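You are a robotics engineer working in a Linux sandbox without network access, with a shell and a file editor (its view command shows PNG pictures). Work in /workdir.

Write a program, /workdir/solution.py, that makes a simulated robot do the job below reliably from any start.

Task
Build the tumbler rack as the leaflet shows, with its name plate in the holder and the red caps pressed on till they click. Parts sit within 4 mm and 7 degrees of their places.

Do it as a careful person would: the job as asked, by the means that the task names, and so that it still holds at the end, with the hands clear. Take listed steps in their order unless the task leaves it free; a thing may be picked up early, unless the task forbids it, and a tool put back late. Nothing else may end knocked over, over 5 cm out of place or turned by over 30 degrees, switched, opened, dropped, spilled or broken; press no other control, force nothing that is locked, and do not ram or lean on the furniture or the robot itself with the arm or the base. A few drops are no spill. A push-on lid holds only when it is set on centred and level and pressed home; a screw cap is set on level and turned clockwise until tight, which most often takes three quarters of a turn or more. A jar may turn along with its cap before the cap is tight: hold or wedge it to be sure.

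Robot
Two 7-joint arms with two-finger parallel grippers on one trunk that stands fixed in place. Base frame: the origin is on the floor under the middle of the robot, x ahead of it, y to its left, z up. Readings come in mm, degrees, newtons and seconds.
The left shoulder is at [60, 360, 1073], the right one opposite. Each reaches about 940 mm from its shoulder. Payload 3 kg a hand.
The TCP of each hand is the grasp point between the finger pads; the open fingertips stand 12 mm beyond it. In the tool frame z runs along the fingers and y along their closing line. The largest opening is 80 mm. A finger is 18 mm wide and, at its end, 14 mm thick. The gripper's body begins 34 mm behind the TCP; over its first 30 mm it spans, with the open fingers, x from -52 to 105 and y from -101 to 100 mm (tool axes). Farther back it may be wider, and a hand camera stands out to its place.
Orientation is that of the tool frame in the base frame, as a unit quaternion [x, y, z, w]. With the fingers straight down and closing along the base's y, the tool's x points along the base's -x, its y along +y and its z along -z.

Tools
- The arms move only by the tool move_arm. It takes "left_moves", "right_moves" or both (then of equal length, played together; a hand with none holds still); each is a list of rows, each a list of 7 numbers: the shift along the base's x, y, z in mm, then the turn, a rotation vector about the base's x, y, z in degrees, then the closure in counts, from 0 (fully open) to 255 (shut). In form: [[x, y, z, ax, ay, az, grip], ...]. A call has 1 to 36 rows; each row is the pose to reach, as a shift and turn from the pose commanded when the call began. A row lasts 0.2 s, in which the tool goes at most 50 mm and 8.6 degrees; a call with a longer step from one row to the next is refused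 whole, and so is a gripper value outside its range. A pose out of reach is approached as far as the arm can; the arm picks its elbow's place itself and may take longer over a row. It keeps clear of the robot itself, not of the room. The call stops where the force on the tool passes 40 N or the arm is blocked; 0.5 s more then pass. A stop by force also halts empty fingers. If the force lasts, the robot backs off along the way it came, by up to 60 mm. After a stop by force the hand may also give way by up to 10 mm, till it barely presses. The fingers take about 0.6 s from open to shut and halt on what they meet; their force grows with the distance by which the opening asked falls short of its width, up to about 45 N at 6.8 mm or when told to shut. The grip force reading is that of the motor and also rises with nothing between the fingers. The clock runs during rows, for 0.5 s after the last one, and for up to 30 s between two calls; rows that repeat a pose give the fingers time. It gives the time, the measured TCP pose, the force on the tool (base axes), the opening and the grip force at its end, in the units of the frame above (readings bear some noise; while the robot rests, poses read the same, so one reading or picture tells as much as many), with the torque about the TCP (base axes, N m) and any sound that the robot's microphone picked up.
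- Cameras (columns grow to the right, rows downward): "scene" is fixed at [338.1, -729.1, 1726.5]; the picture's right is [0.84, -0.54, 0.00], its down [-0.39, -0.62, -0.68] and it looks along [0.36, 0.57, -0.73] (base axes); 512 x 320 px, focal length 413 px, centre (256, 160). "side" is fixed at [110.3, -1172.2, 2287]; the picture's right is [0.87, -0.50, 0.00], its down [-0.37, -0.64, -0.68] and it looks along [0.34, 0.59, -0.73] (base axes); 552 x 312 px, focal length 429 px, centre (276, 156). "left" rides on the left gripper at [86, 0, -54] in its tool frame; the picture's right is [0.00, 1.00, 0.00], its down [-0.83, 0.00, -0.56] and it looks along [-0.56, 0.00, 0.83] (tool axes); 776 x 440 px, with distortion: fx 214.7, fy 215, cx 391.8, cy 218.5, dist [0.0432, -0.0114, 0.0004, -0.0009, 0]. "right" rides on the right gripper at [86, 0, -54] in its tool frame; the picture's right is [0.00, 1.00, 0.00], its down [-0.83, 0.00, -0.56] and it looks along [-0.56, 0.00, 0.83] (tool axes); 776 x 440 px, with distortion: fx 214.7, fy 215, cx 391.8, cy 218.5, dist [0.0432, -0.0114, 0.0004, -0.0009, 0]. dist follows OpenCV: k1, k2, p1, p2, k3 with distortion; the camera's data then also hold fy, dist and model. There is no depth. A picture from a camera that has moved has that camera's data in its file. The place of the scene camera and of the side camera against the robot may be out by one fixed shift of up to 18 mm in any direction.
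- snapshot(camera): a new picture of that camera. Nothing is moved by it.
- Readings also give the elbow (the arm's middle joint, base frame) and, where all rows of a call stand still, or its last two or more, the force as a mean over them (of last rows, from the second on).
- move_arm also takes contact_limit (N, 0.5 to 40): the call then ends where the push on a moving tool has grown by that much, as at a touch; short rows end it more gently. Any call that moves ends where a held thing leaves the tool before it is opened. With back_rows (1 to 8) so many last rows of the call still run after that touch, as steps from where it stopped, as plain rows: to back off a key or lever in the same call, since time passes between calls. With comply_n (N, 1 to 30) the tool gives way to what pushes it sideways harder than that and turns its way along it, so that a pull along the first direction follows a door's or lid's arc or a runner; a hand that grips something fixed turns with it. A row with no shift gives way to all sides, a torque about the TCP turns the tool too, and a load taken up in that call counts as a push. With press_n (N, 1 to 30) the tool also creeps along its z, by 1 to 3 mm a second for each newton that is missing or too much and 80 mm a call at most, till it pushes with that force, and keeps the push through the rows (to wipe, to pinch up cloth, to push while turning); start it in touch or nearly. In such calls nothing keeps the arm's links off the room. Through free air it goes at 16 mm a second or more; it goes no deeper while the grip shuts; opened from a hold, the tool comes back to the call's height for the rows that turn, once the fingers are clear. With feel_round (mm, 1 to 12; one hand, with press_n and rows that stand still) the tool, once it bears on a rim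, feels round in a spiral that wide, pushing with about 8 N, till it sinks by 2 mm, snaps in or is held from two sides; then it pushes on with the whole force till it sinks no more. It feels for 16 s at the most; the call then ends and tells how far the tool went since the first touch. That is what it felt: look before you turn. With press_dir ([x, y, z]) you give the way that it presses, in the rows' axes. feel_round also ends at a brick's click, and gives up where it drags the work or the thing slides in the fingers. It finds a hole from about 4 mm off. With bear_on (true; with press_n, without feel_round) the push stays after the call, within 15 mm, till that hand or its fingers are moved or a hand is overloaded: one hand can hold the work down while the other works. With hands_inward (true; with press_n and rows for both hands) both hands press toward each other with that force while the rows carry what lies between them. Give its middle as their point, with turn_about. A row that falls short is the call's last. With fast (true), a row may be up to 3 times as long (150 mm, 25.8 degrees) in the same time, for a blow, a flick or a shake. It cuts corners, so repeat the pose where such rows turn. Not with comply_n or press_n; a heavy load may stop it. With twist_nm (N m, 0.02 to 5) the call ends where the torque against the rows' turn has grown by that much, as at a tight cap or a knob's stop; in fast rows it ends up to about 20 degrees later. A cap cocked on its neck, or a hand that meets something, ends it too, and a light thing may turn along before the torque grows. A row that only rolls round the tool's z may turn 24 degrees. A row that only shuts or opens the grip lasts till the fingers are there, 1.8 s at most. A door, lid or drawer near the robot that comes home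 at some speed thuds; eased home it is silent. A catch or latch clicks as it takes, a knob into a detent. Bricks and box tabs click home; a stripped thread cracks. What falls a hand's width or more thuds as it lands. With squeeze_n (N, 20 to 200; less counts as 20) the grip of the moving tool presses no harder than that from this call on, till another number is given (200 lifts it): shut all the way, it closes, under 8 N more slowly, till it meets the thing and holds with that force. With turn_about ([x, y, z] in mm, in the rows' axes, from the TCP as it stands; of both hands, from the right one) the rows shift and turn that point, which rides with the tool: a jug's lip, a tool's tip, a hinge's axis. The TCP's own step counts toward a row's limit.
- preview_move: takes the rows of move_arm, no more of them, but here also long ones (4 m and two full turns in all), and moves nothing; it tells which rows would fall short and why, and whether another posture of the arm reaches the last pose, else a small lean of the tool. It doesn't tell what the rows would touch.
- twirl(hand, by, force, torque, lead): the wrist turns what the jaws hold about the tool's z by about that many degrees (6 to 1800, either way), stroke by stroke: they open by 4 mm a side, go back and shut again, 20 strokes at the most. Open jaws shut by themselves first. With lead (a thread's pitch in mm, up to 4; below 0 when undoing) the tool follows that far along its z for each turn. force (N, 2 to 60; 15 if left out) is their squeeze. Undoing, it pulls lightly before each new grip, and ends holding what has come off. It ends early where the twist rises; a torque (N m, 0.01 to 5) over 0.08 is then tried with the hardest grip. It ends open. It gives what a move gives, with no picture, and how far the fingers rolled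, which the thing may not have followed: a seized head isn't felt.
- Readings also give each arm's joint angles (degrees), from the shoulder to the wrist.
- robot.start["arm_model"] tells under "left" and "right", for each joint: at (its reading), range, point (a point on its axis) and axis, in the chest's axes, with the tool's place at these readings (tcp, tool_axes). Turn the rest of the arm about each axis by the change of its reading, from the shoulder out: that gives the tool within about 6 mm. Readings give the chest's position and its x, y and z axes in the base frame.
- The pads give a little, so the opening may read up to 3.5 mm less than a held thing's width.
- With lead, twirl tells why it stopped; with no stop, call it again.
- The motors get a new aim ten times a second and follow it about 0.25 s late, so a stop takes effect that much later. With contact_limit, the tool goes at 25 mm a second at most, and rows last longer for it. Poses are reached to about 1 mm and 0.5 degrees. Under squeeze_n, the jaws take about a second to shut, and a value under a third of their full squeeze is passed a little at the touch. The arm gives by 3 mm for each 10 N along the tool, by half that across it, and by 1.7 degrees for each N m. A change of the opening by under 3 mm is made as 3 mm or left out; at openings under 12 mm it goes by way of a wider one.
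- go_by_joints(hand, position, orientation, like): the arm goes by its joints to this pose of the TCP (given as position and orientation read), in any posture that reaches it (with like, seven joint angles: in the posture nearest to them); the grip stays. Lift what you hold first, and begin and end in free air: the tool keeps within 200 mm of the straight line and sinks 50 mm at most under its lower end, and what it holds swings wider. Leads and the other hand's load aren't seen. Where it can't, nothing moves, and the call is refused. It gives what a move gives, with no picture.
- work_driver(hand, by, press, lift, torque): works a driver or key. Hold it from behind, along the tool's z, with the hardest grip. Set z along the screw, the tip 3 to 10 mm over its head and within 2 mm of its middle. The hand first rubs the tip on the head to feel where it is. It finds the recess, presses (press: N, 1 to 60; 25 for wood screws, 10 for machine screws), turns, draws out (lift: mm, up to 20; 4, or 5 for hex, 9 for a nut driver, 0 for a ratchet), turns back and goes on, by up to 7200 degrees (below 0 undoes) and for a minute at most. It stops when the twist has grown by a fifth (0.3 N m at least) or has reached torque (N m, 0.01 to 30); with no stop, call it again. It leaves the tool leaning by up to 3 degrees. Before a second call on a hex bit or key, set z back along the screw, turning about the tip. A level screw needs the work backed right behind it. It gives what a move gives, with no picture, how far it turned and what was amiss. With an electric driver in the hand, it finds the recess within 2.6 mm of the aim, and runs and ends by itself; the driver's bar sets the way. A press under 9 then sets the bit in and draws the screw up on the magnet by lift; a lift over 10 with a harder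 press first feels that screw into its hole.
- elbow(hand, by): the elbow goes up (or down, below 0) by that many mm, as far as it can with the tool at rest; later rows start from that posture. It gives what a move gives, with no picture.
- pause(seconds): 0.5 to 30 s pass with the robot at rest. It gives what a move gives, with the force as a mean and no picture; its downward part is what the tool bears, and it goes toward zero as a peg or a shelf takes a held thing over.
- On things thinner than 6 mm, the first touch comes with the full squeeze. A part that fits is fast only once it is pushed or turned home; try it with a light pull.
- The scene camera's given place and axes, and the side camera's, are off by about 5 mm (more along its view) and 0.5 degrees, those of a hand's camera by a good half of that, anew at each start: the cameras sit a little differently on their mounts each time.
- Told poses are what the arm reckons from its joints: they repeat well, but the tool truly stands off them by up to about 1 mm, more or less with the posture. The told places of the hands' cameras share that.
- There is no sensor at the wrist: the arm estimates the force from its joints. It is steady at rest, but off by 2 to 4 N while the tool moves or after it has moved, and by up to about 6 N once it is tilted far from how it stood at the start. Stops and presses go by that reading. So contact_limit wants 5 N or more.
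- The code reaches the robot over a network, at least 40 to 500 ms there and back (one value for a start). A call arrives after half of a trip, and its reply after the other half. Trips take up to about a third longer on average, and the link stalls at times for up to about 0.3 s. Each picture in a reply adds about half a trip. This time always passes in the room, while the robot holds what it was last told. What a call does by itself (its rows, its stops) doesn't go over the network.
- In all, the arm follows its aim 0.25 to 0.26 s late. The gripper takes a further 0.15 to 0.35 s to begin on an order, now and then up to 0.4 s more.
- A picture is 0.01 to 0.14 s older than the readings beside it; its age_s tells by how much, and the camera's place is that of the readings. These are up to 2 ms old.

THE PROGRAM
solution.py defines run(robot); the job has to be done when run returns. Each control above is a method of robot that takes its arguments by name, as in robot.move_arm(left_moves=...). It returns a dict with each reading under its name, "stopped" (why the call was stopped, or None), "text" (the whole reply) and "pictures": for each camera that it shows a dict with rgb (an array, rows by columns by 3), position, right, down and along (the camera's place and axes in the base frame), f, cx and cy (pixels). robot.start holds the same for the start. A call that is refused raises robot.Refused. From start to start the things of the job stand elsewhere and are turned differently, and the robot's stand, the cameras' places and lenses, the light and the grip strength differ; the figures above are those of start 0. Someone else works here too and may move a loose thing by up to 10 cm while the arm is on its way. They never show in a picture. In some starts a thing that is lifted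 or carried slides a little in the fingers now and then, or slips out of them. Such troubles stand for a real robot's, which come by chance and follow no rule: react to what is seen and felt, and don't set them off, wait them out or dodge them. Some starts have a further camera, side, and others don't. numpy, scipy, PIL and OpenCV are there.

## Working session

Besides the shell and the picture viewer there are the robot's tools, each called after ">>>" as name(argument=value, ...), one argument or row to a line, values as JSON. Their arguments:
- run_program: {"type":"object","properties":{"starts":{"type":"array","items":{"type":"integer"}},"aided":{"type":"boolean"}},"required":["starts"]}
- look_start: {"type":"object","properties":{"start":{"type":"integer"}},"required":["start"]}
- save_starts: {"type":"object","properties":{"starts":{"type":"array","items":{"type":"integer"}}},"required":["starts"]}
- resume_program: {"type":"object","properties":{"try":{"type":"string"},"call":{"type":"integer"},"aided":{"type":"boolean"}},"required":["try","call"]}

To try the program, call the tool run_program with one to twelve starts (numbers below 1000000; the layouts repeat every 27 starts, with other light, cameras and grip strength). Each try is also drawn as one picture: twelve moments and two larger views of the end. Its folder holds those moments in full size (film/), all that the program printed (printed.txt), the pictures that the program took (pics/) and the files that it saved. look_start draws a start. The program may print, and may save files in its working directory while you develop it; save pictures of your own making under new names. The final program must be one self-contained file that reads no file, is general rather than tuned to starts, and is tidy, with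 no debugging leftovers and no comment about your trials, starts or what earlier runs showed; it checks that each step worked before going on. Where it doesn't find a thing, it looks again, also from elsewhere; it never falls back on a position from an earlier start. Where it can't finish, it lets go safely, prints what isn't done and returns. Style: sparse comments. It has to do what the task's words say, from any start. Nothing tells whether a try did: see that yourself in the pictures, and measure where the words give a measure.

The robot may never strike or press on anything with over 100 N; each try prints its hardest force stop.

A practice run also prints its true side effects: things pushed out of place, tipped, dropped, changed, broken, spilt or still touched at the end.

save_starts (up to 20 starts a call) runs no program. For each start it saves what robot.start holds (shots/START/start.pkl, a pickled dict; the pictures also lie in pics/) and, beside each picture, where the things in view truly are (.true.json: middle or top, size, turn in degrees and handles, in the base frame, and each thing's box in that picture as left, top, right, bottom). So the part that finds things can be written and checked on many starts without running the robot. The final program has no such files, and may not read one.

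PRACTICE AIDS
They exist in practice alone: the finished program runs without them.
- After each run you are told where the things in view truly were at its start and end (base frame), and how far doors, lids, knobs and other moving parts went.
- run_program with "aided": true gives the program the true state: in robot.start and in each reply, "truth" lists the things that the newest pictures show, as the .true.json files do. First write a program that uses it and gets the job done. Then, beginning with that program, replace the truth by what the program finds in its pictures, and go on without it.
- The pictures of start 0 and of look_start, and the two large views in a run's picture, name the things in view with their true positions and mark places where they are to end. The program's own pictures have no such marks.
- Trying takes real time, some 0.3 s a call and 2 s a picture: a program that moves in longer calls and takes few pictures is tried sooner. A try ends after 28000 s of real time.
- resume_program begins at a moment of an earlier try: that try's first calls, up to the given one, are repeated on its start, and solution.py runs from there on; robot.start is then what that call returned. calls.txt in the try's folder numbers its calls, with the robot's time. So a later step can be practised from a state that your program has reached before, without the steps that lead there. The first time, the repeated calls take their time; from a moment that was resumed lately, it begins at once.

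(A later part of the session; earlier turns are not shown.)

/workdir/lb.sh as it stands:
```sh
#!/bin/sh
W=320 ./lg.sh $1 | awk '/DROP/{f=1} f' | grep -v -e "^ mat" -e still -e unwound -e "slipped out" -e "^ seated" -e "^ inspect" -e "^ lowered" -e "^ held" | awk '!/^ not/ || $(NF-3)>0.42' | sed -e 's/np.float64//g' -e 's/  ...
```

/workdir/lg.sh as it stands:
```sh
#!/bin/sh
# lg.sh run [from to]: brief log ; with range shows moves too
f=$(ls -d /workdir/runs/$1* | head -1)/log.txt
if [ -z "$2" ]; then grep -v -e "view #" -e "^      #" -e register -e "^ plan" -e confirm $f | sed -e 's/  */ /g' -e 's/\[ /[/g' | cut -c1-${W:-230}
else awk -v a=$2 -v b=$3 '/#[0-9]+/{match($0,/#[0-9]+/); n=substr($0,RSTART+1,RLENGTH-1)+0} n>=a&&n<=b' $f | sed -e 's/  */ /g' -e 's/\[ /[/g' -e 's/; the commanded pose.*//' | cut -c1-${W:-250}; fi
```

```bash
cd /workdir && cat src/80_build.py
```

```text
# ---------------------------------------------------------------- the job

PARK = {hand: tool_at((540, 430 * side, 1010)) for hand, side in SIDE.items()}
LOOKOUTS = ((620, 180, 20), (750, 240, 95), (770, 440, 20), (800, 280, -10), (610, 20, 0), (740, 90, 55), (620, 380, 30))
HOVER = 12.0
CAP_PRESS = 30.0
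PATIENCE = 5


def lookout(hand, x, y, inward, attempt):
    return tool_at((x - 20 * (attempt % 4), y * SIDE[hand], 985 + 12 * (attempt % 3)), -inward * SIDE[hand])


class Builder:
    def __init__(self, robot):
        self.arms = Arms(robot)
        self.scene = Scene(self.arms)
        self.held = {}  # the part in a hand, posed in the tool's frame
        self.shunned = {hand: [] for hand in HANDS}  # tool poses that did not work
        self.last_seen = np.zeros(3)
        self.searches = itertools.count()

    # Getting about

    def body(self, hand):
        held = self.held.get(hand)
        gap = max(self.arms.gap(hand), self.arms.opening[hand])
        return join([hand_boxes(round(gap)), box(-9, 9, -gap / 2, gap / 2, -34, 12), held.boxes if held else NO_BOXES])

    def route(self, hand, goal):
        """The rows to a pose, and the room that hand and arm take along them."""
        body = self.body(hand)
        rows = route(hand, self.arms.aim[hand], goal, body, self.scene.obstacles(), hand in self.held)
        return rows, join([placed(pose, body) for pose in rows] + [arm_boxes(hand, pose) for pose in rows])

    def park(self, hand):
        if not close_to(self.arms.aim[hand], PARK[hand], 15, 10):
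            self.check(self.arms.play({hand: self.route(hand, PARK[hand])[0]}))
            self.arms.unwind(hand)

    def travel(self, hand, goal, felt=0):
        """Goes to a pose; the last felt millimetres down to it are gone by touch."""
        rows, room = self.route(hand, raised(goal, felt))
        if clearance(room, self.arms.boxes(OTHER[hand])) < 25:
            self.park(OTHER[hand])
        self.check(self.arms.play({hand: rows}))
        if not close_to(self.arms.tool(hand), rows[-1], 5, 3):
            self.shunned[hand].append(goal)
            raise Setback(f"the {hand} arm fell short")
        if felt:
            self.check(self.arms.move(hand, goal, contact_limit=9))

    def mind_forearm(self, hand, *poses):
        """Gives up nearby poses at which the forearm, turned as it is now, would touch something."""
        last_joint = self.arms.reading[hand + "_joint angles"][6]
        boxes = join(wrist_boxes(hand, pose, last_joint) for pose in poses)
        if clearance(boxes, join([self.scene.ground, self.scene.screens()])) < 3:
            self.shunned[hand] += poses[:1] * 3
            raise Setback(f"the {hand} forearm has no room")

    def check(self, stopped, expected=False):
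        """Raises a setback if a held part is gone or if a move ended early where that is not expected."""
        for hand, held in list(self.held.items()):
            self.last_seen = apply(self.arms.tool(hand), held.middle)
            if self.arms.gap(hand) < 2 or "left the tool" in (stopped or ""):
                del self.held[hand]
                raise Setback(f"the {held.shape.name} slipped out")
        if stopped and not expected:
            raise Setback("an arm was stopped")

    # Looking round

    def look_from(self, hand, pose):
        self.arms.opening[hand] = OPEN
        self.travel(hand, pose)
        return self.scene.look(hand)

    def watch(self, hand, point):
        """A picture by this hand of the point, taken along the other hand's closing line if it can be."""
        arms = self.arms
        other = OTHER[hand]
        closing = arms.tool(other)[:3, 1]
        busy = join([arms.boxes(other), placed(arms.tool(other), self.body(other))])
        things = self.scene.screens()
        choices = []
        for heading, distance, height in itertools.product(range(-135, 136, 15), (190, 230, 280), (50, 90, 140)):
            ahead = turn(Z * heading)[:3, 0]
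            tool = tool_at(point - distance * ahead + height * Z, heading, 30)
            cost = (strain(hand, tool) - 5 * abs(ahead @ closing) + (distance + height) / 50
                    + norm(step_between(arms.aim[hand], tool)) / 300)
            choices.append((cost, tool))
        for cost, tool in sorted(choices, key=lambda choice: choice[0]):
            room = join([placed(tool, hand_boxes(OPEN)), arm_boxes(hand, tool)])
            if cost < np.inf and min(clearance(room, busy), clearance(room, things)) > 35:
                rows, room = self.route(hand, tool)
                if clearance(room, busy) > 25 and arms.can_follow(hand, [tool]):
                    arms.opening[hand] = OPEN
                    self.check(arms.play({hand: rows}))
                    return [self.scene.look(hand)]
        return []

    def survey(self):
        scene, views, attempt = self.scene, [], next(self.searches)
        for place in LOOKOUTS[:4]:
            self.check(self.arms.move_both({hand: [lookout(hand, *place, attempt)] * 2 for hand in HANDS}))
            views += [scene.look(hand) for hand in HANDS]
        scene.map_table(views)
        scene.find_in_stands(views)
        self.last_seen = scene.mats["right"][:3, 3]
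        for shape in (POST, CAP):
            scene.find_scattered(shape, [view for view in views if view.hand == "right"], self.last_seen, 330)
        return True

    def seek_rack(self):
        scene, attempt = self.scene, next(self.searches)
        for place, hand in itertools.product(sorted(LOOKOUTS, key=lambda place: place[1])[:3], HANDS):
            if scene.rack_missed and hand not in self.held:
                view = self.look_from(hand, lookout(hand, *place, attempt))
                with contextlib.suppress(Setback):
                    scene.register(view, scene.floor[:3, 3])

    def seek(self, shape):
        """Looks from ever more places, and ever farther round, until all parts of this shape are found."""
        scene, views, attempt = self.scene, [], next(self.searches)
        places = sorted(((hand, lookout(hand, *place, attempt)) for hand in HANDS for place in LOOKOUTS),
                        key=lambda place: norm(apply(place[1], -40 * X) - self.last_seen))
        for count, radius in ((3, 230), (5, 330), (8, 500), (14, 1200)):
            for hand, pose in sorted(places[len(views):count], key=lambda place: place[0]):
                views.append(self.look_from(hand, pose))
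            with contextlib.suppress(Setback):
                scene.register(min(views, key=lambda view: norm(view.eye - scene.floor[:3, 3])), scene.floor[:3, 3])
            scene.follow_mats(views)
            scene.forget_absent(views)
            scene.find_in_stands(views)
            scene.find_scattered(shape, views, self.last_seen, radius)
            if not scene.missing(shape):
                break
        for later in STEPS[STEPS.index(shape) + 1:]:
            scene.find_scattered(later, views, self.last_seen, radius)
        scene.panel_lost = shape in PANELS and scene.missing(shape) > 0

    # Handling the parts

    def touch(self, hand, start, end):
        """Sets the fingertips on a thing that is to be dragged."""
        self.travel(hand, raised(start, 10))
        self.mind_forearm(hand, start, end)
        self.arms.move(hand, raised(start, -4), contact_limit=6)

    def drag(self, hand, start, end, force):
        """Draws the touched thing along, a little too far as the arm gives; tells whether it came."""
        arms = self.arms
        lead = force / 3 * unit(step_between(start, end)[:3]) + Z * (arms.aim[hand][2, 3] - start[2, 3])
        stopped = arms.move(hand, moved(end, lead), stride=7, press_n=force, press_dir=[0, 0, -1])
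        arms.withdraw(hand, 110 * Z)
        return not stopped

    def shove(self, plan):
        start, end = plan.part.pose @ plan.grasp.pose, plan.target @ plan.grasp.pose
        self.arms.opening[plan.hand] = 0
        self.touch(plan.hand, start, end)
        self.drag(plan.hand, start, end, 7)
        self.shunned[plan.hand].append(start)
        self.scene.loose.remove(plan.part)
        self.last_seen = apply(plan.target, plan.part.shape.middle)

    def draw_floor_near(self):
        """Slides the floor under the fingertips to where both arms reach all of it."""
        scene, arms = self.scene, self.arms
        goal = scene.work_place()
        off = step_between(scene.floor, goal)
        LOG('floor off', off)  # DEV
        hand = min(HANDS, key=lambda h: (len(self.shunned[h]), -SIDE[h] * (scene.floor[1, 3] + 30)))
        if off[0] > -10 and abs(off[1]) < 12 and abs(off[5]) < 7 or self.shunned[hand]:
            return True
        spot = inv(goal) @ tool_at(goal[:3, 3] + [-2 * GRID, 0, FLOOR_TOP + 12])
        arms.opening[hand] = 4 * GRID - 10
        self.travel(hand, raised(scene.floor @ spot, 110))
        scene.register(scene.look(hand), scene.floor[:3, 3])
        start, end = scene.floor @ spot, scene.work_place() @ spot
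        self.touch(hand, start, end)
        scene.register(scene.look(hand), start[:3, 3])
        if not close_to(scene.floor @ spot, start, 5, 4):
            raise Setback("the rack floor is no longer where it was")
        if self.drag(hand, start, end, 10):
            scene.floor = end @ inv(spot)
        else:
            self.shunned[hand].append(start)
        scene.register(scene.look(hand), scene.floor[:3, 3])
        return False

    def reachable(self, hand, *poses):
        """Asks the robot whether the arm gets to each pose in turn; one that it does not get to is shunned."""
        path = []
        for pose in poses:
            path += [raised(pose, STAND_OFF), pose, raised(pose, STAND_OFF)]
            if not self.arms.can_follow(hand, path):
                self.shunned[hand] += [pose] * 3
                return False
        return True

    def choose(self, shape):
        """The best plan for the part in hand, or else for a loose one."""
        for _ in range(12):
            planner = Planner(self.scene, shape, self.shunned)
            ways = planner.openings()
            for hand, held in self.held.items():
                grasp = Grasp(inv(held.pose), round(self.arms.gap(hand)), OPEN, 0)
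                ways = planner.onward(Plan(hand, Part(shape, self.arms.tool(hand) @ held.pose), grasp))
            cost, plan = cheapest(ways)
            if not plan:
                return None
            pick, place = plan.part.pose @ plan.grasp.pose, plan.target @ plan.grasp.pose
            LOG('PLAN' if not self.held else ' plan', shape.name, plan.hand, cost, 'from', plan.part.pose, 'to', plan.target, 'seat' if plan.seat else 'HANDOVER' if plan.next_grasp else 'SPOT' if plan.grasp.width else 'SHOVE', 'grasp', plan.grasp.pose[:3, 3], plan.grasp[1:3], lean_and_heading(plan.hand, pick).round(), lean_and_heading(plan.hand, place).round(), spare_reach(plan.hand, pick), spare_reach(plan.hand, place))  # DEV
            self.park(OTHER[plan.hand])
            if self.reachable(plan.hand, *[pick] * (not self.held), place):
                return plan
        return None

    def straddle(self, plan):
        """Tool poses that bring the fingers round a part; one that barely fits is first pushed by one finger."""
        tool, grasp = plan.part.pose @ plan.grasp.pose, plan.grasp.pose
        if plan.grasp.opening <= OPEN:
            return [tool]
        skew = grasp[2, 1] * grasp[2, 2]
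        side = -np.sign(skew if abs(skew) > 0.01 else tool[2, 1] + 1e-6)
        second_tip = apply(grasp, [(x, -side * OPEN / 2, 12) for x in (-9, 9)])[:, 1] * np.sign(grasp[1, 2])
        roll = np.degrees((second_tip.max() + plan.part.shape.high[1] + 5) / 92)
        tip = shift(0, side * 52, 12)
        return [tool @ shift(y=side * out) @ tip @ turn(X * side * by) @ inv(tip) for by, out in ((roll, 3), (roll, -3.5), (0, -4.5))]

    def take(self, plan):
        scene, arms = self.scene, self.arms
        hand, part, grasp = plan[:3]
        out, self.last_seen = way_out(part.pose @ grasp.pose), part.middle
        arms.opening[hand] = min(grasp.opening, OPEN)
        self.travel(hand, moved(part.pose @ grasp.pose, out * STAND_OFF))
        scene.confirm(scene.look(hand), part)
        poses = self.straddle(plan)
        self.mind_forearm(hand, *poses)
        self.shunned[hand].append(poses[-1])
        scene.loose.remove(part)
        above = min(max((corners(part.boxes) - poses[0][:3, 3]) @ out) + 22, STAND_OFF - 5)
        self.check(arms.move(hand, moved(poses[0], out * above), stride=15))
        for pose in poses:
            if pose is poses[0]:
                arms.move_exactly(hand, moved(pose, out * (above - 3)), pose, contact_limit=8)
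            else:
                arms.move_exactly(hand, pose, stride=3, contact_limit=8)
            if step_between(pose, arms.tool(hand))[:3] @ out > 2.5:
                raise Setback(f"the fingers did not get round the {part.shape.name}")
        self.seize(hand, part, grasp)
        self.shunned[hand].pop()
        self.check(arms.nudge(hand, Z * 28, stride=10))
        if plan.seat and part.shape in PANELS and any(other.shape in PANELS for other in scene.loose):
            self.slew(plan)

    def slew(self, plan):
        """Turns a panel askew before it goes over the others, so that it cannot get wedged between them."""
        hand, tool = plan.hand, self.arms.aim[plan.hand]
        swing = lean_and_heading(hand, plan.target @ plan.grasp.pose)[3] - lean_and_heading(hand, tool)[3]
        askew = moved(tool, np.r_[0, 0, 68, 0, 0, 35 if swing > 35 else -35])
        if self.scene.level(plan.part.middle) == TABLE + MAT_TOP and strain(hand, askew) < 3:
            self.travel(hand, askew)

    def seize(self, hand, part, grasp):
        arms = self.arms
        arms.grip(hand, 0)
        if not max(0.65 * grasp.width - 1, grasp.width - 14) < arms.gap(hand) < grasp.width + 4:
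            raise Setback(f"the fingers missed the {part.shape.name}")
        self.held[hand] = Part(part.shape, clamped(part.shape, inv(arms.tool(hand)) @ part.pose, arms.gap(hand)))

    def release(self, hand, direction=None):
        arms = self.arms
        self.held.pop(hand, None)
        arms.grip(hand, arms.gap(hand) + 13)
        direction = way_out(arms.tool(hand)) if direction is None else direction
        arms.withdraw(hand, 65 * direction)

    def measure_held(self, hand, views, play=0.3):
        held, tool = self.held[hand], self.arms.tool(hand)
        fit = fit_held(held.shape, held.pose, tool, self.arms.gap(hand), views, self.scene.screens(), play)
        LOG('  held', fit.score, np.array(fit.scores) * 100, fit.count, step_between(held.pose @ shift(*held.shape.middle), inv(tool) @ fit.pose @ shift(*held.shape.middle)), fit.doubt, fit.state[6:])  # DEV
        if fit.score > 0.45:
            held.pose = inv(tool) @ fit.pose
        return fit

    def hand_over(self, plan):
        arms, scene = self.arms, self.scene
        giver, taker, grasp = plan.hand, OTHER[plan.hand], plan.next_grasp
        held, waiting = self.held[giver], plan.target @ grasp.pose @ shift(z=-STAND_OFF)
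        self.travel(giver, plan.target @ plan.grasp.pose)
        path = [waiting @ shift(z=-60), waiting]
        if not arms.can_follow(taker, path + [plan.target @ grasp.pose]):
            self.shunned[taker] += [plan.target @ grasp.pose] * 3
            return
        arms.opening[taker] = min(grasp.width + 20, OPEN)
        self.check(arms.play({taker: halting(taker, [arms.aim[taker], *path])}))
        fit = self.measure_held(giver, [scene.look(giver), scene.look(taker)], play=1.2)
        if close_to(fit.pose @ grasp.pose, plan.target @ grasp.pose, 12, 8):
            part = Part(held.shape, moved(fit.pose, fit.state[9:]))
            self.check(arms.move_exactly(taker, part.pose @ grasp.pose @ shift(z=-35)))
            self.check(arms.move_exactly(taker, part.pose @ grasp.pose, contact_limit=8))
            self.seize(taker, part, grasp)
            self.release(giver, -arms.tool(giver)[:3, 2])
            giver, taker = taker, giver
        self.check(arms.nudge(taker, -80 * arms.tool(taker)[:3, 2]))

    def sight(self, hand, point, watched):
        """Measures the held part against the rack, and returns the rack's pose as this hand has it."""
        scene, held, tool = self.scene, self.held[hand], self.arms.tool(hand)
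        views = self.watch(OTHER[hand], apply(tool, held.middle)) if watched else []
        views.append(scene.look(hand))
        floors = [scene.register(view, point, grown(placed(tool, held.boxes), 3)) for view in views]
        for view, floor in zip(views, floors):
            view.camera = floors[-1] @ inv(floor) @ view.camera
        self.measure_held(hand, views)
        return floors[-1]

    def height_over(self, hand, target):
        return (self.arms.tool(hand) @ self.held[hand].pose)[2, 3] - target[2, 3]

    def lower(self, hand, target, depth):
        arms, goal = self.arms, target @ inv(self.held[hand].pose)
        self.mind_forearm(hand, goal)
        self.check(arms.move_exactly(hand, raised(goal, depth + 9), raised(goal, depth + 5)))
        self.check(arms.move_exactly(hand, raised(goal, depth + 2), raised(goal, -3), contact_limit=10), expected=True)
        LOG('  lowered', step_between(target, arms.tool(hand) @ self.held[hand].pose))  # DEV

    def insert(self, plan):
        scene, arms = self.scene, self.arms
        hand, seat = plan.hand, plan.seat
        held, place, planned = self.held[hand], inv(scene.floor) @ plan.target, plan.target @ plan.grasp.pose
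        self.travel(hand, raised(planned, seat.depth + HOVER), felt=10)
        target = self.sight(hand, plan.target[:3, 3] + Z * seat.depth, seat.tries or seat.shape.period == 180) @ place
        seat.tries += 1
        if not close_to(target @ inv(held.pose), planned, 10, 7):
            return
        arms.clicked = False
        self.lower(hand, target, seat.depth)
        short = self.height_over(hand, target)
        if seat.shape is CAP and short < seat.depth - 2:
            self.check(arms.play({hand: [arms.aim[hand]] * 8}, press_n=CAP_PRESS, press_dir=[0, 0, -1]), expected=True)
            LOG('  pressed', step_between(target, arms.tool(hand) @ held.pose), arms.clicked)  # DEV
        if seat.shape is CAP and arms.clicked:
            seat.filled = True
            self.release(hand)
        elif seat.shape is not CAP and -2.3 < short < 3:
            self.release(hand)
            self.verify(hand, seat)
        else:
            held.tries += 1
            self.shunned[hand] += [planned] * (seat.tries > 1)
            self.check(arms.withdraw(hand, Z * (seat.depth + HOVER - short)))

    def verify(self, hand, seat):
        scene, views = self.scene, []
        point, room = apply(scene.floor, seat.middle), placed(scene.floor, seat.boxes)
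        for look in (lambda: [scene.look(hand)], lambda: self.watch(OTHER[hand], point)):
            views += [scene.align(view, point, room) for view in look()]
            part, off = scene.inspect(views, seat)
            if off < 3:
                seat.filled = True
                return
        scene.loose += [part] if part else []
        raise Setback(f"the {seat.shape.name} is not in its place")

    def set_down(self, plan):
        self.travel(plan.hand, raised(plan.target @ plan.grasp.pose, 25))
        self.measure_held(plan.hand, [self.scene.look(plan.hand)])
        self.lower(plan.hand, plan.target, 5)
        self.release(plan.hand)
        self.scene.loose.append(Part(plan.part.shape, plan.target))

    def put_aside(self, hand):
        """Puts the held part down as it hangs, on the nearest free place."""
        scene, arms, body = self.scene, self.arms, self.body(hand)
        tool = arms.tool(hand)
        if tool[2, 2] > -0.6:
            tool = tool_at(tool[:3, 3], lean_and_heading(hand, tool)[3])
        low = raised(tool, TABLE + 25 - corners(placed(tool, body))[:, 2].min())
        offsets = lattice((600, -400), (800, 400), 40).reshape(-1, 2) + (0, scene.floor[1, 3]) - low[:2, 3]
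        for spot in (shift(*offset) @ low for offset in sorted(offsets, key=norm)):
            if strain(hand, spot) < np.inf and clearance(placed(spot, grown(body, 25)), scene.screens()) > 0:
                self.travel(hand, spot)
                break
        self.check(arms.nudge(hand, Z * (TABLE - arms.aim[hand][2, 3]), contact_limit=6), expected=True)
        self.release(hand)

    def back_off(self):
        """Frees the hands after a setback."""
        arms, things = self.arms, self.scene.obstacles()
        for hand in HANDS:
            with contextlib.suppress(Setback):
                if hand in self.held:
                    self.check(arms.withdraw(hand, 35 * Z))
                    self.measure_held(hand, [self.scene.look(hand)])
            if hand not in self.held and (not arms.opening[hand] or clearance(placed(arms.tool(hand), self.body(hand)), things) < 10):
                self.release(hand)

    def advance(self, shape, wanted):
        """Takes one step with a part of this shape; true once fewer than wanted are left to fit."""
        if not self.held: LOG.mark(self.scene)  # DEV
        if self.scene.rack_missed > 1:
            self.seek_rack()
        if not self.held and self.scene.missing(shape):
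            self.seek(shape)
        if len(self.scene.open_seats(shape)) < wanted:
            return True
        plan = all(held.tries < 4 for held in self.held.values()) and self.choose(shape)
        if not plan:
            for hand in list(self.held):
                self.put_aside(hand)
            self.scene.loose = [part for part in self.scene.loose if part.shape is not shape]
            raise Setback(f"no way is found to bring the next {shape.name} to its place")
        if not plan.grasp.width:
            self.shove(plan)
        elif not self.held:
            self.take(plan)
        elif plan.seat:
            self.insert(plan)
        elif plan.next_grasp:
            self.hand_over(plan)
        else:
            self.set_down(plan)
        return len(self.scene.open_seats(shape)) < wanted

    def persist(self, action, rounds):
        """Repeats an action until it reports that it is done, unless one setback keeps coming back."""
        setbacks = collections.Counter()
        for _ in range(rounds):
            try:
                if action():
                    return
            except (Setback, ValueError) as setback:
                print(f"Setback: {setback}.")
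                LOG('SETBACK', setback, '' if isinstance(setback, Setback) else traceback.format_exc())  # DEV
                self.back_off()
                setbacks[str(setback)] += 1
                if setbacks[str(setback)] > PATIENCE:
                    break
        raise Setback("too many tries have failed")

    def build(self):
        if self.arms.reading['time_s'] > 1:  # DEV
            name = min(os.listdir('/workdir/resume'), key=lambda n: abs(float(n[:-4]) - self.arms.reading['time_s'])); LOG('RESUME', name, self.arms.reading['time_s'])  # DEV
            LOG.restore(self.scene, pickle.load(open('/workdir/resume/' + name, 'rb'))); self.survey = lambda: True  # DEV
            if any(seat.filled for seat in self.scene.seats): self.draw_floor_near = lambda: True  # DEV
        self.persist(self.survey, 4)
        LOG.mark(self.scene)  # DEV
        with contextlib.suppress(Setback):
            self.persist(self.draw_floor_near, 6)
        for shape in STEPS:
            self.last_seen = self.scene.mats["left" if shape in PANELS else "right"][:3, 3]
            while wanted := len(self.scene.open_seats(shape)):
                self.persist(functools.partial(self.advance, shape, wanted), 40)

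    def finish(self):
        for hand in list(self.held):
            with contextlib.suppress(Setback):
                self.put_aside(hand)
        for hand in HANDS:
            with contextlib.suppress(Setback):
                self.back_off()
                self.park(hand)
        undone = collections.Counter(seat.shape.name for seat in self.scene.seats if not seat.filled)
        print("Not fitted: " + ", ".join(f"{n} x {name}" for name, n in undone.items()) if undone else "The rack is built.")


def run(robot):
    robot = LOG.start(robot)  # DEV
    builder = Builder(robot)
    try:
        builder.build()
    except Setback as setback:
        print(f"Giving up: {setback}.")
    finally:
        builder.finish()
```

```bash
cd /workdir && for r in 032_start6 032_start13 032_start21; do echo == $r; W2=170 ./lb.sh $r | head -50; done
```

```text
== 032_start6
 DROP ('name plate', 1) 12 [589.5 -65.6 783.4] yaw 92.4 tilt 0.3
31  ink [0. 0.6]
31  not name plate [662.2 -349.1 801.6] yaw -80.8 tilt 156.5 0.33 420 0.50 0 []
31  not name plate [568.1 -6.3 745.9] yaw 93.9 tilt 0.5 0.47 227 0.50 1 ['rack floor']
31  ink [0. 0.]
31  not name plate [539.5 -0.9 742.2] yaw 90.1 tilt 89.8 0.72 221 0.50 0 ['rack floor']
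31  ink [0. 0.]
31  not name plate [539.5 -11.3 742.5] yaw 90.1 tilt 89.8 0.72 236 0.50 0 ['rack floor']
31  ink [0. 0.]
31  not name plate [539.1 -4.6 770. ] yaw -171.3 tilt 90.0 0.35 252 0.50 0 []
31  ink [0.3 0. ]
31  not name plate [689.7 -338.6 748. ] yaw 89.8 tilt 0.4 0.24 194 0.50 0 []
31  not name plate [568.9 -4.9 746. ] yaw 93.4 tilt 1.3 0.39 227 0.50 1 ['rack floor']
31  ink [0. 0.]
31  not name plate [540.3 8.5 738.1] yaw 90.1 tilt 89.5 0.62 306 0.50 0 []
31  ink [0. 0.]
31  not name plate [590.3 -17. 738.5] yaw -89.9 tilt 90.5 0.58 346 0.50 0 []
31  ink [0.1 0.2]
31  not name plate [555.1 23. 734.9] yaw -172.1 tilt 87.8 0.51 364 0.50 0 ['rack floor']
31  ink [0.3 0. ]
31  not name plate [689.7 -330.7 748. ] yaw 89.9 tilt 0.4 0.27 184 0.50 0 []
31  not name plate [567.5 -6. 746.1] yaw 93.2 tilt 0.1 0.37 227 0.50 1 ['rack floor']
31  ink [0. 0.]
31  not name plate [540.3 -1.1 737.8] yaw 90.2 tilt 89.5 0.58 470 0.50 0 []
31  ink [0. 0.]
31  not name plate [540.1 -3.2 738.6] yaw 90.2 tilt 89.5 0.55 471 0.50 0 []
31  ink [0. 0.]
31  not name plate [590. -6.4 735.7] yaw -90.0 tilt 91.1 0.66 551 0.50 0 []
31  not name plate [687.4 -336.6 747.2] yaw 90.2 tilt 0.1 0.40 209 0.50 0 []
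31  not name plate [568.6 -6.2 746.1] yaw 93.2 tilt 1.0 0.37 227 0.50 1 ['rack floor']
31  ink [0. 0.]
31  not name plate [540.2 -4. 737.4] yaw 90.1 tilt 89.3 0.57 634 0.50 0 []
31  ink [0. 0.]
31  not name plate [590.2 -11.2 737.9] yaw -89.8 tilt 90.7 0.58 677 0.50 0 []
31  ink [0. 0.]
31  not name plate [590.2 -39.4 737.6] yaw 90.0 tilt 90.6 0.51 682 0.50 0 []
31 SETBACK no way is found to bring the next name plate to its place 
61  ink [0. 0.]
61  not name plate [687.8 -347.7 760. ] yaw 94.0 tilt 31.3 0.34 279 0.50 0 []
61  not name plate [567.4 -5.7 745.9] yaw 93.7 tilt 1.4 0.46 243 0.50 1 ['rack floor']
61  ink [0. 0.]
61  not name plate [573.5 -52.9 769.8] yaw -29.4 tilt 80.4 0.74 177 0.50 0 ['rack floor']
61  ink [0. 7.7]
61  not name plate [563.7 -36.1 766.6] yaw 96.6 tilt 89.9 0.42 366 0.50 0 []
61  ink [0. 0.]
61  not name plate [690.2 -338.4 748.1] yaw 90.2 tilt 0.2 0.37 195 0.50 0 []
61  not name plate [567.4 -5.2 745.8] yaw 93.5 tilt 1.3 0.37 245 0.50 1 ['rack floor']
61  ink [0. 0.]
61  not name plate [590.8 -17.4 739.4] yaw -89.9 tilt 90.4 0.56 352 0.50 0 []
61  ink [0. 0.]
== 032_start13
 DROP ('name plate', 1) 13 [819.8 0.9 785.3] yaw 89.7 tilt 0.1
31  ink [0. 0.1]
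31  not name plate [671.9 -291.7 807.8] yaw -79.8 tilt 162.3 0.27 156 0.50 0 []
31  not name plate [819.3 1.1 745.9] yaw -90.5 tilt 0.2 0.38 266 0.50 1 ['rack floor']
31  ink [0. 0.]
31  not name plate [687.1 -292.6 748.6] yaw 80.5 tilt 35.4 0.49 134 0.50 0 []
31  not name plate [819.4 1.1 745.9] yaw -90.5 tilt 0.3 0.38 266 0.50 1 ['rack floor']
31  ink [0.2 0. ]
31  not name plate [690. -294.8 748. ] yaw 90.2 tilt 0.2 0.22 193 0.50 0 []
31  not name plate [820.1 1.2 745.9] yaw -90.7 tilt 0.4 0.38 266 0.50 1 ['rack floor']
31  ink [0. 0.]
31  not name plate [965.2 -436.1 742. ] yaw -53.5 tilt 90.0 0.42 460 0.50 0 ['corner post']
31  ink [0.1 0. ]
31  not name plate [701.1 -432.2 873.8] yaw -91.6 tilt 115.0 0.37 280 0.50 0 []
31  ink [0. 0.]
31  not name plate [727.7 -516.3 844.5] yaw -82.4 tilt 53.0 0.36 318 0.50 0 []
31  ink [0. 0.]
31  not name plate [689.5 -288.3 745.7] yaw 89.7 tilt 4.7 0.57 133 0.50 0 []
31  not name plate [820.2 1. 746. ] yaw -90.7 tilt 0.5 0.41 279 0.50 1 ['rack floor']
31  ink [0. 0.]
31  not name plate [949.9 -422.4 771.2] yaw -37.6 tilt 90.1 0.42 741 0.50 0 ['corner post']
31  ink [1.8 20.1]
31  not name plate [854.4 -448.8 792.1] yaw -0.7 tilt 179.9 0.37 1010 0.50 0 []
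31  ink [0. 0.3]
31  not name plate [868.9 -420.2 779.7] yaw 0.5 tilt 139.7 0.42 921 0.50 0 []
31 SETBACK no way is found to bring the next name plate to its place 
62  ink [0. 1.1]
62  not name plate [662.3 -277.3 805.3] yaw -84.8 tilt 161.3 0.38 157 0.50 0 []
62  not name plate [819.3 0.2 746. ] yaw -90.6 tilt 0.3 0.39 266 0.50 1 ['rack floor']
62  ink [0. 0.]
62  not name plate [691.8 -295.5 753.9] yaw 79.0 tilt 38.8 0.49 157 0.50 0 []
62  not name plate [819.3 0.1 746. ] yaw -90.6 tilt 0.4 0.39 266 0.50 1 ['rack floor']
62  ink [0. 0.]
62  not name plate [690.3 -289. 748. ] yaw 90.3 tilt 0.1 0.35 202 0.50 0 []
62  not name plate [819.2 0.1 746. ] yaw -90.6 tilt 0.4 0.39 266 0.50 1 ['rack floor']
62  ink [0. 0.1]
62  not name plate [887.7 -400.1 749. ] yaw -34.0 tilt 0.2 0.50 468 0.50 0 []
62  ink [0. 0.]
62  not name plate [687.6 -286. 732.4] yaw 90.0 tilt 1.4 0.67 108 0.50 0 []
62  not name plate [820.3 0.4 745.9] yaw -90.8 tilt 0.6 0.40 279 0.50 1 ['rack floor']
62  ink [21.7 0. ]
62  not name plate [898.1 -446.8 740.4] yaw -0.8 tilt 89.7 0.41 651 0.50 0 []
62  ink [0. 0.6]
62  not name plate [965.3 -443.5 742.5] yaw -87.3 tilt 89.8 0.36 726 0.50 0 ['corner post']
62  ink [2. 0.2]
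62  not name plate [887.4 -449.6 741.3] yaw 2.0 tilt 0.7 0.34 951 0.50 0 []
62 SETBACK no way is found to bring the next name plate to its place 
92  not name plate [688.1 -289.1 748.1] yaw 87.2 tilt 0.0 0.13 124 0.50 0 []
92  not name plate [819.6 0.5 745.9] yaw -90.5 tilt 0.4 0.37 266 0.50 1 ['rack floor']
92  not name plate [688.3 -289.4 748.1] yaw 87.6 tilt 0.0 0.11 239 0.50 0 []
== 032_start21
 DROP ('name plate', 1) 2 [707.1 -238.1 783.8] yaw 90.1 tilt 0.3
31  not rack wall [786.4 413.7 748.8] yaw -8.1 tilt 1.2 0.59 97 0.46 0 []
31  not rack wall [793. 446.1 749.2] yaw -7.0 tilt 0.7 0.59 102 0.48 0 []
31  ink [0.1 1.6]
31  not name plate [692.9 -283.4 810.9] yaw -89.3 tilt 175.4 0.42 257 0.50 0 []
31  not name plate [814.1 1. 746. ] yaw -89.6 tilt 0.7 0.16 279 0.50 1 ['rack floor']
31  ink [1.2 0. ]
31  not name plate [804.4 -416.3 742.6] yaw -0.2 tilt 90.0 0.40 221 0.50 0 []
31  ink [0.3 0. ]
31  not name plate [692.6 -327.7 782.1] yaw -51.9 tilt 68.8 0.12 416 0.50 0 []
31  not lower divider [778. 323.1 748.7] yaw -6.1 tilt 0.8 0.55 162 0.44 0 []
31  not rack wall [793.4 382.3 748.8] yaw -6.8 tilt 0.4 0.54 87 0.41 0 []
31  not rack wall [785.8 413.4 748.6] yaw -7.6 tilt 0.3 0.55 99 0.44 0 []
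31  not rack wall [793. 446.1 749.2] yaw -7.0 tilt 0.7 0.59 102 0.39 0 []
31  ink [0. 0.1]
31  not name plate [692.3 -281.8 798.5] yaw -89.5 tilt 179.7 0.42 153 0.50 0 []
31  not name plate [813.8 1.4 745.9] yaw -89.6 tilt 0.6 0.19 279 0.50 1 ['rack floor']
31  ink [1.9 0. ]
31  not name plate [879.5 -456.2 742.8] yaw -101.2 tilt 90.0 0.42 242 0.50 0 ['corner post']
31  ink [6. 0.]
31  not name plate [836.4 -487.1 770.2] yaw -35.9 tilt 90.0 0.47 195 0.50 0 []
31  ink [0. 0.]
31  not name plate [920.6 -417.7 770. ] yaw 59.3 tilt 90.0 0.33 220 0.50 0 ['post cap']
31  ink [0. 0.1]
31  not name plate [692.3 -281.8 798.5] yaw -89.5 tilt 179.7 0.42 153 0.50 0 []
31  not name plate [812. 1.3 746. ] yaw -89.2 tilt 0.1 0.13 266 0.50 1 ['rack floor']
31  ink [2.9 16.6]
31  not name plate [702.9 -255.5 747. ] yaw 90.9 tilt 0.2 0.66 843 0.50 0 []
31  ink [0. 0.]
31  not name plate [872.3 -448.4 742. ] yaw -92.2 tilt 90.0 0.39 537 0.50 0 ['corner post']
31  ink [0. 0.]
31  not name plate [848. -440.4 740.1] yaw -144.2 tilt 0.1 0.35 467 0.50 0 ['corner post']
31  found upper divider [767.6 240.1 748.7] yaw -7.1 tilt 0.5 0.77 537 0.96 0 []
31  found upper divider [771.6 271.2 748.8] yaw -7.1 tilt 0.2 0.75 569 0.83 0 []
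31  found lower divider [775. 301.8 748.7] yaw -7.1 tilt 0.3 0.66 717 0.92 0 []
31  found lower divider [779. 332.6 748.9] yaw -7.1 tilt 0.2 0.72 674 0.78 0 []
31  found rack wall [782.7 363.8 749.1] yaw -7.1 tilt 0.4 0.71 644 0.72 0 []
31  found rack wall [786.6 393.7 749.1] yaw -7.2 tilt 0.2 0.67 420 0.98 0 []
31  found rack wall [790.5 424.3 749.1] yaw -7.1 tilt 0.3 0.67 395 1.00 0 []
31  found rack wall [794. 454. 749.2] yaw -7.1 tilt 0.8 0.81 275 0.98 0 []
31  ink [0. 0.1]
31  not name plate [692.3 -281.8 798.5] yaw -89.5 tilt 179.7 0.42 153 0.50 0 []
31  not name plate [812.7 0.7 746. ] yaw -89.1 tilt 0.3 0.15 279 0.50 1 ['rack floor']
31  ink [3.2 19.7]
31  not name plate [702.5 -255.2 747.2] yaw -88.9 tilt 0.1 0.63 1313 0.50 0 []
31  ink [19.6 3.2]
31  not name plate [702.5 -255.2 747.2] yaw 91.1 tilt 0.1 0.63 1316 0.50 0 []
31  ink [19.6 3.2]
31  not name plate [702.6 -255.3 747.1] yaw 91.1 tilt 0.1 0.63 1314 0.50 0 []
31 SETBACK no way is found to bring the next name plate to its place 
```

```bash
cd /workdir && cat dev/L.py dev/t53.py dev/t47.py dev/t44.py dev/drops.py; cat cfg.json
```

```text
import glob,pickle,os,time,sys,json
from PIL import Image, ImageDraw
_src=''.join(open(f).read() for f in sorted(glob.glob('/workdir/src/[0-9]*.py')))
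if open('/workdir/dev/_all.py').read()!=_src:
    _t='/workdir/dev/_all%d.tmp'%os.getpid(); open(_t,'w').write(_src); os.replace(_t,'/workdir/dev/_all.py')
from _all import *
np.set_printoptions(suppress=True,precision=2,linewidth=200)
from cam import load,stack
def told(p):
    T=np.eye(4); T[:3,:3]=Rotation.from_matrix(np.c_[p['right'],p['down'],p['along']]).as_matrix(); T[:3,3]=p['position']; return T
def toolp(p):
    T=np.eye(4); T[:3,:3]=Rotation.from_quat(p['quat']).as_matrix(); T[:3,3]=p['tcp']; return T
def draw(view,items,s=2,crop=None,screens=NO_BOXES,flip=True):
    im=Image.fromarray(view.picture['rgb']); im=im.resize((int(im.width*s),int(im.height*s)),Image.BICUBIC); d=ImageDraw.Draw(im)
    for sh,pose in items:
        i=visible_edges(view,sh,pose,screens)
        if not len(i): continue
        t=Trace(view,sh,pose,i,2); m,st=t.misses(pose)
        for (u,v),mm in zip((t.pixels+.5)*s,m): d.rectangle([u-1,v-1,u,v],fill=(0,255,255) if abs(mm)<.8 else (255,0,255))
    if crop is not None: im=im.crop([int(c*s) for c in crop])
    return im.rotate(180) if flip and view.rgb.shape[1]==776 else im
def pic(view):
    p=dict(view.picture); p['position']=view.eye; p['right'],p['down'],p['along']=view.camera[:3,:3].T; return p
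def rel(a,b): return step_between(np.eye(4),inv(a)@b)

def dl(run,pat='*'):
    return [dict(pickle.load(open(f,'rb')),file=os.path.basename(f)) for f in sorted(glob.glob('/workdir/runs/%s/d*_%s.pkl'%(run,pat)))]
def truth(s):
    out={}
    for f in glob.glob('/workdir/shots/%d/pics/*.true.json'%s):
        for t in json.load(open(f))['things']: out[(t['name'],tuple(t['centre']) if 'centre' in t else tuple(t.get('top',())))]=t
    return list(out.values())
def grid(ims,out,cols=2,labels=None):
    W=max(i.width for i in ims);H=max(i.height for i in ims)
    M=Image.new('RGB',(W*cols,H*((len(ims)+cols-1)//cols)))
    for k,i in enumerate(ims):
        i=i.copy()
        if labels: ImageDraw.Draw(i).text((4,2),str(labels[k]),fill=(255,255,0),font_size=18,stroke_width=2,stroke_fill=(0,0,0))
        M.paste(i,((k%cols)*W,(k//cols)*H))
    M.save(out)
def img(d,s=1):
    im=Image.fromarray(d['picture']['rgb']).rotate(180); return im.resize((int(im.width*s),int(im.height*s)),Image.LANCZOS) if s!=1 else im
SURV=[0,4,9,11,13,16,17,18,19,21,23,24]
def mkview(d,mount=None):
    return View(d['picture'],d['tool']@mount if mount is not None else told(d['picture']),join([placed(d['tool'],grown(hand_boxes(d['gap'])[:8],3)),d['other']]))
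SHAPES={s.name:s for s in (POST,WALL,LOWER,UPPER,PLATE,CAP)}
def rundir(run): return sorted(glob.glob('/workdir/runs/%s*'%run))[0]
def vlist(run): return sorted(int(os.path.basename(f)[1:-4]) for f in glob.glob(rundir(run)+'/v*.pkl'))
def vw(run,n):
    d=pickle.load(open(rundir(run)+'/v%03d.pkl'%n,'rb'))
    pics=sorted((f for f in glob.glob(rundir(run)+'/pics/*.png')),key=lambda f:int(os.path.basename(f).split('_')[0]))
    vs=vlist(run); f=pics[len(pics)-len(vs)+vs.index(n)]; assert d['hand'] in f
    v=View(dict(d['picture'],rgb=np.array(Image.open(f).convert('RGB'))),d['camera'],d['screens']); v.hand,v.tool,v.gap,v.state,v.n=d['hand'],d['tool'],d['gap'],d['state'],n
    return v
def mkscene(state,arms=None):
    sc=Scene(arms); LOG.restore(sc,state); return sc
def mark(run,n): return mkscene(pickle.load(open(rundir(run)+'/m%03d.pkl'%n,'rb')))
# seek + plan from logged views
from L import *
for run,name,first,k,at in eval(sys.argv[1]):
    sh=SHAPES[name]; ns=[n for n in vlist(run) if n>=first][:k]; vs=[vw(run,n) for n in ns]; sc=mkscene(vs[-1].state); LOG.file=open('/tmp/l%d.txt'%os.getpid(),'w'); t=time.time()
    sc.find_in_stands(vs); sc.find_scattered(sh,vs,np.array(at),{3:230,5:330,8:500,14:1200}[k])
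    print(run,first,k,'%.0fs'%(time.time()-t),sc.missing(sh),' | '.join(l.strip()[:120] for l in open(LOG.file.name) if 'found' in l or len(sys.argv)>2),flush=True)
    t=time.time(); cost,p=cheapest(Planner(sc,sh,{h:[] for h in HANDS}).openings())
    print('    plan %.1f'%cost,p and (p.hand,p.part.middle.round(),'seat' if p.seat else 'HAND' if p.next_grasp else 'spot' if p.grasp.width else 'shove',p.grasp.pose[:3,3],p.grasp.width,lean_and_heading(p.hand,p.part.pose@p.grasp.pose),step_between(p.part.pose,p.target)[:3]),'%.0fs'%(time.time()-t),flush=True)
from L import *
ims=[];lab=[]
for run,pt,R,first,k in eval(sys.argv[1]):
    pt=np.array(pt,float)
    for n in [n for n in vlist(run) if n>=first][:k]:
        v=vw(run,n); (u,w),ok=v.project(pt); r=min(R*215/norm(v.eye-pt)*1.3,220)
        ims.append(Image.fromarray(v.picture['rgb']).crop([int(u-r),int(w-r),int(u+r),int(w+r)]).resize((330,330),Image.BICUBIC).rotate(180)); lab.append('%s %d'%(run[-7:],n))
grid(ims,'/workdir/v/a.png',4,lab)
from L import *
CASES=[('028_start9',32,(657,-208,773)),('028_start9',66,(657,-208,773)),('028_start11',60,(725,-192,778)),('028_start11',91,(725,-192,778)),('028_start16',35,(631,-171,773)),('028_start16',64,(631,-171,773)),('023_start39',41,(612,-135,751)),('023_start39',71,(655,-133,751)),('023_start39',336,(753,-206,751))]
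if len(sys.argv)>1 and sys.argv[1]=='pic':
    out=[]
    for c in sys.argv[2:]:
        run,first,at=CASES[int(c)]; ns=[n for n in vlist(run) if n>=first]
        for n in ns[:3]:
            v=vw(run,n); sc=mkscene(v.state); e=sc.evidence(PLATE,v)[...,0]
            rgb=v.picture['rgb'].astype(float); rgb[e>0.3]=rgb[e>0.3]*.5+(0,128,0); z=abs(e)<=0.3; rgb[z]=rgb[z]*.7+(0,0,76)
            out.append(Image.fromarray(np.uint8(rgb)).rotate(180).resize((520,295)))
    grid(out,'../v/a.png',3); sys.exit()
for run,first,at in [CASES[int(c)] for c in sys.argv[1:]] or CASES:
    ns=[n for n in vlist(run) if n>=first]
    for k,r in ((3,230),(5,330),(8,500)):
        vs=[vw(run,n) for n in ns[:k]]; sc=mkscene(vs[0].state); sc.loose=[p for p in sc.loose if p.shape is not PLATE]; LOG.file=open('/tmp/l%d.txt'%os.getpid(),'w'); t=time.time(); sc.find_scattered(PLATE,vs,np.array(at),r)
        print(run,first,k,'%.0fs'%(time.time()-t),[(p.middle-at).round() for p in sc.at_hand(PLATE)],' | '.join(l.strip()[:90] for l in open(LOG.file.name)),flush=True)
        if not sc.missing(PLATE): break


_cfg = __import__('json').load(open('/workdir/cfg.json'))
_seize, _play, _persist, _release = Builder.seize, Arms.play, Builder.persist, Builder.release
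_st = dict(done=set(), rng=None, due=None)
def _seizing(self, hand, part, grasp):
    _seize(self, hand, part, grasp)
    rng = _st['rng'] = _st['rng'] or np.random.default_rng(int(self.arms.reading['time_s'] * 100 + self.scene.floor[0, 3] * 1000) + _cfg.get('seed', 0))
    key = (part.shape.name, len(self.scene.open_seats(part.shape)))
    if key not in _st['done'] and time.time() - LOG.t0 < _cfg.get('until', 1e9):
        _st['done'].add(key)
        if rng.random() < _cfg['drop'].get(key[0], 0):
            _st['due'] = (self, hand, key, self.arms.reading['time_s'] + rng.uniform(2, _cfg.get('late', 7)))
def _playing(self, poses, **options):
    due = _st['due']
    if due and due[1] not in due[0].held: due = _st['due'] = None
    if due and not options:
        builder, hand, key, when = due
        k = max(0, int((when - self.reading['time_s'] - 0.8) / 0.2))
        if k < max(map(len, poses.values())):
            _st['due'] = None
            rows = poses[hand][:k + 2] if hand in poses and k else [self.aim[hand]] * 2
            if len(rows) == 2: k = 0
            shut = self.rows(hand, rows); self.opening[hand] = min(80, self.gap(hand) + 8)
            self.call('move_arm', **{hand + '_moves': (shut[:k] + self.rows(hand, rows)[k:])[:36]}); self.aim[hand] = self.tool(hand)
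            LOG('DROP', key, k, self.tool(hand) @ builder.held[hand].pose)
            builder.check('left the tool')
    return _play(self, poses, **options)
Builder.seize, Arms.play = _seizing, _playing
PATIENCE = 3
def _short(self, action, rounds): _persist(self, action, min(rounds, 24))
Builder.persist = _short
{"drop":{"name plate":0.4,"corner post":0.15,"rack wall":0.3,"lower divider":0.45,"upper divider":0.55,"post cap":0.4},"seed":3,"late":7}
```

```bash
cd /workdir/dev && python3 t47.py "[('032_start6',(596,-68,789),60,32,4),('032_start13',(819,2,779),60,32,4),('032_start21',(702,-255,773),60,32,4)]"; grep -A3 -i "name plate" ../runs/032_start13/printed.txt | tail -5; ls ../runs/032_start13 | head -20
```

```text
Setback: no way is found to bring the next name plate to its place.
Setback: no way is found to bring the next name plate to its place.
Setback: no way is found to bring the next name plate to its place.
Giving up: too many tries have failed.
Not fitted: 1 x name plate, 4 x corner post, 4 x rack wall, 2 x lower divider, 2 x upper divider, 4 x post cap
calls.txt
film
film.png
log.txt
m012.pkl
m020.pkl
m031.pkl
m062.pkl
m092.pkl
m122.pkl
pics
printed.txt
solution.py
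v002.pkl
v003.pkl
v005.pkl
v006.pkl
v008.pkl
v009.pkl
v011.pkl
```

View /workdir/v/a.png

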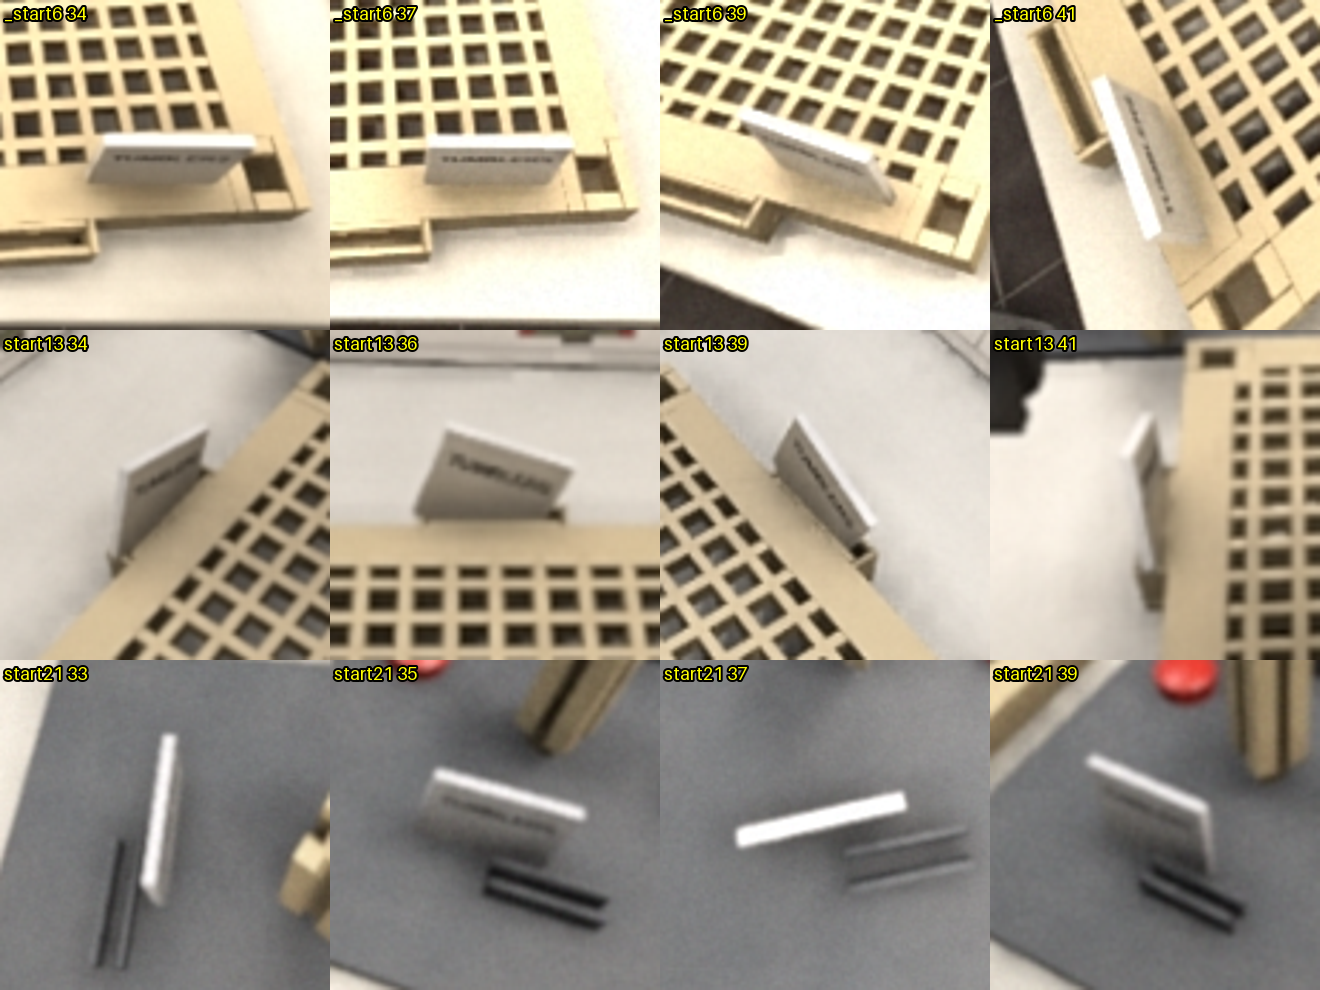

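```bash
cd /workdir/dev && python3 - <<'E'
s=open('t44.py').read()
s=s.replace("(753,-206,751))]","(753,-206,751)),('032_start6',32,(596,-68,789)),('032_start6',62,(596,-68,789)),('032_start13',32,(819,2,779)),('032_start13',63,(819,2,779)),('032_start21',32,(702,-255,773))]")
open('t44.py','w').write(s)
E
python3 t44.py pic 9 11 13
```

```text
(no output)
```

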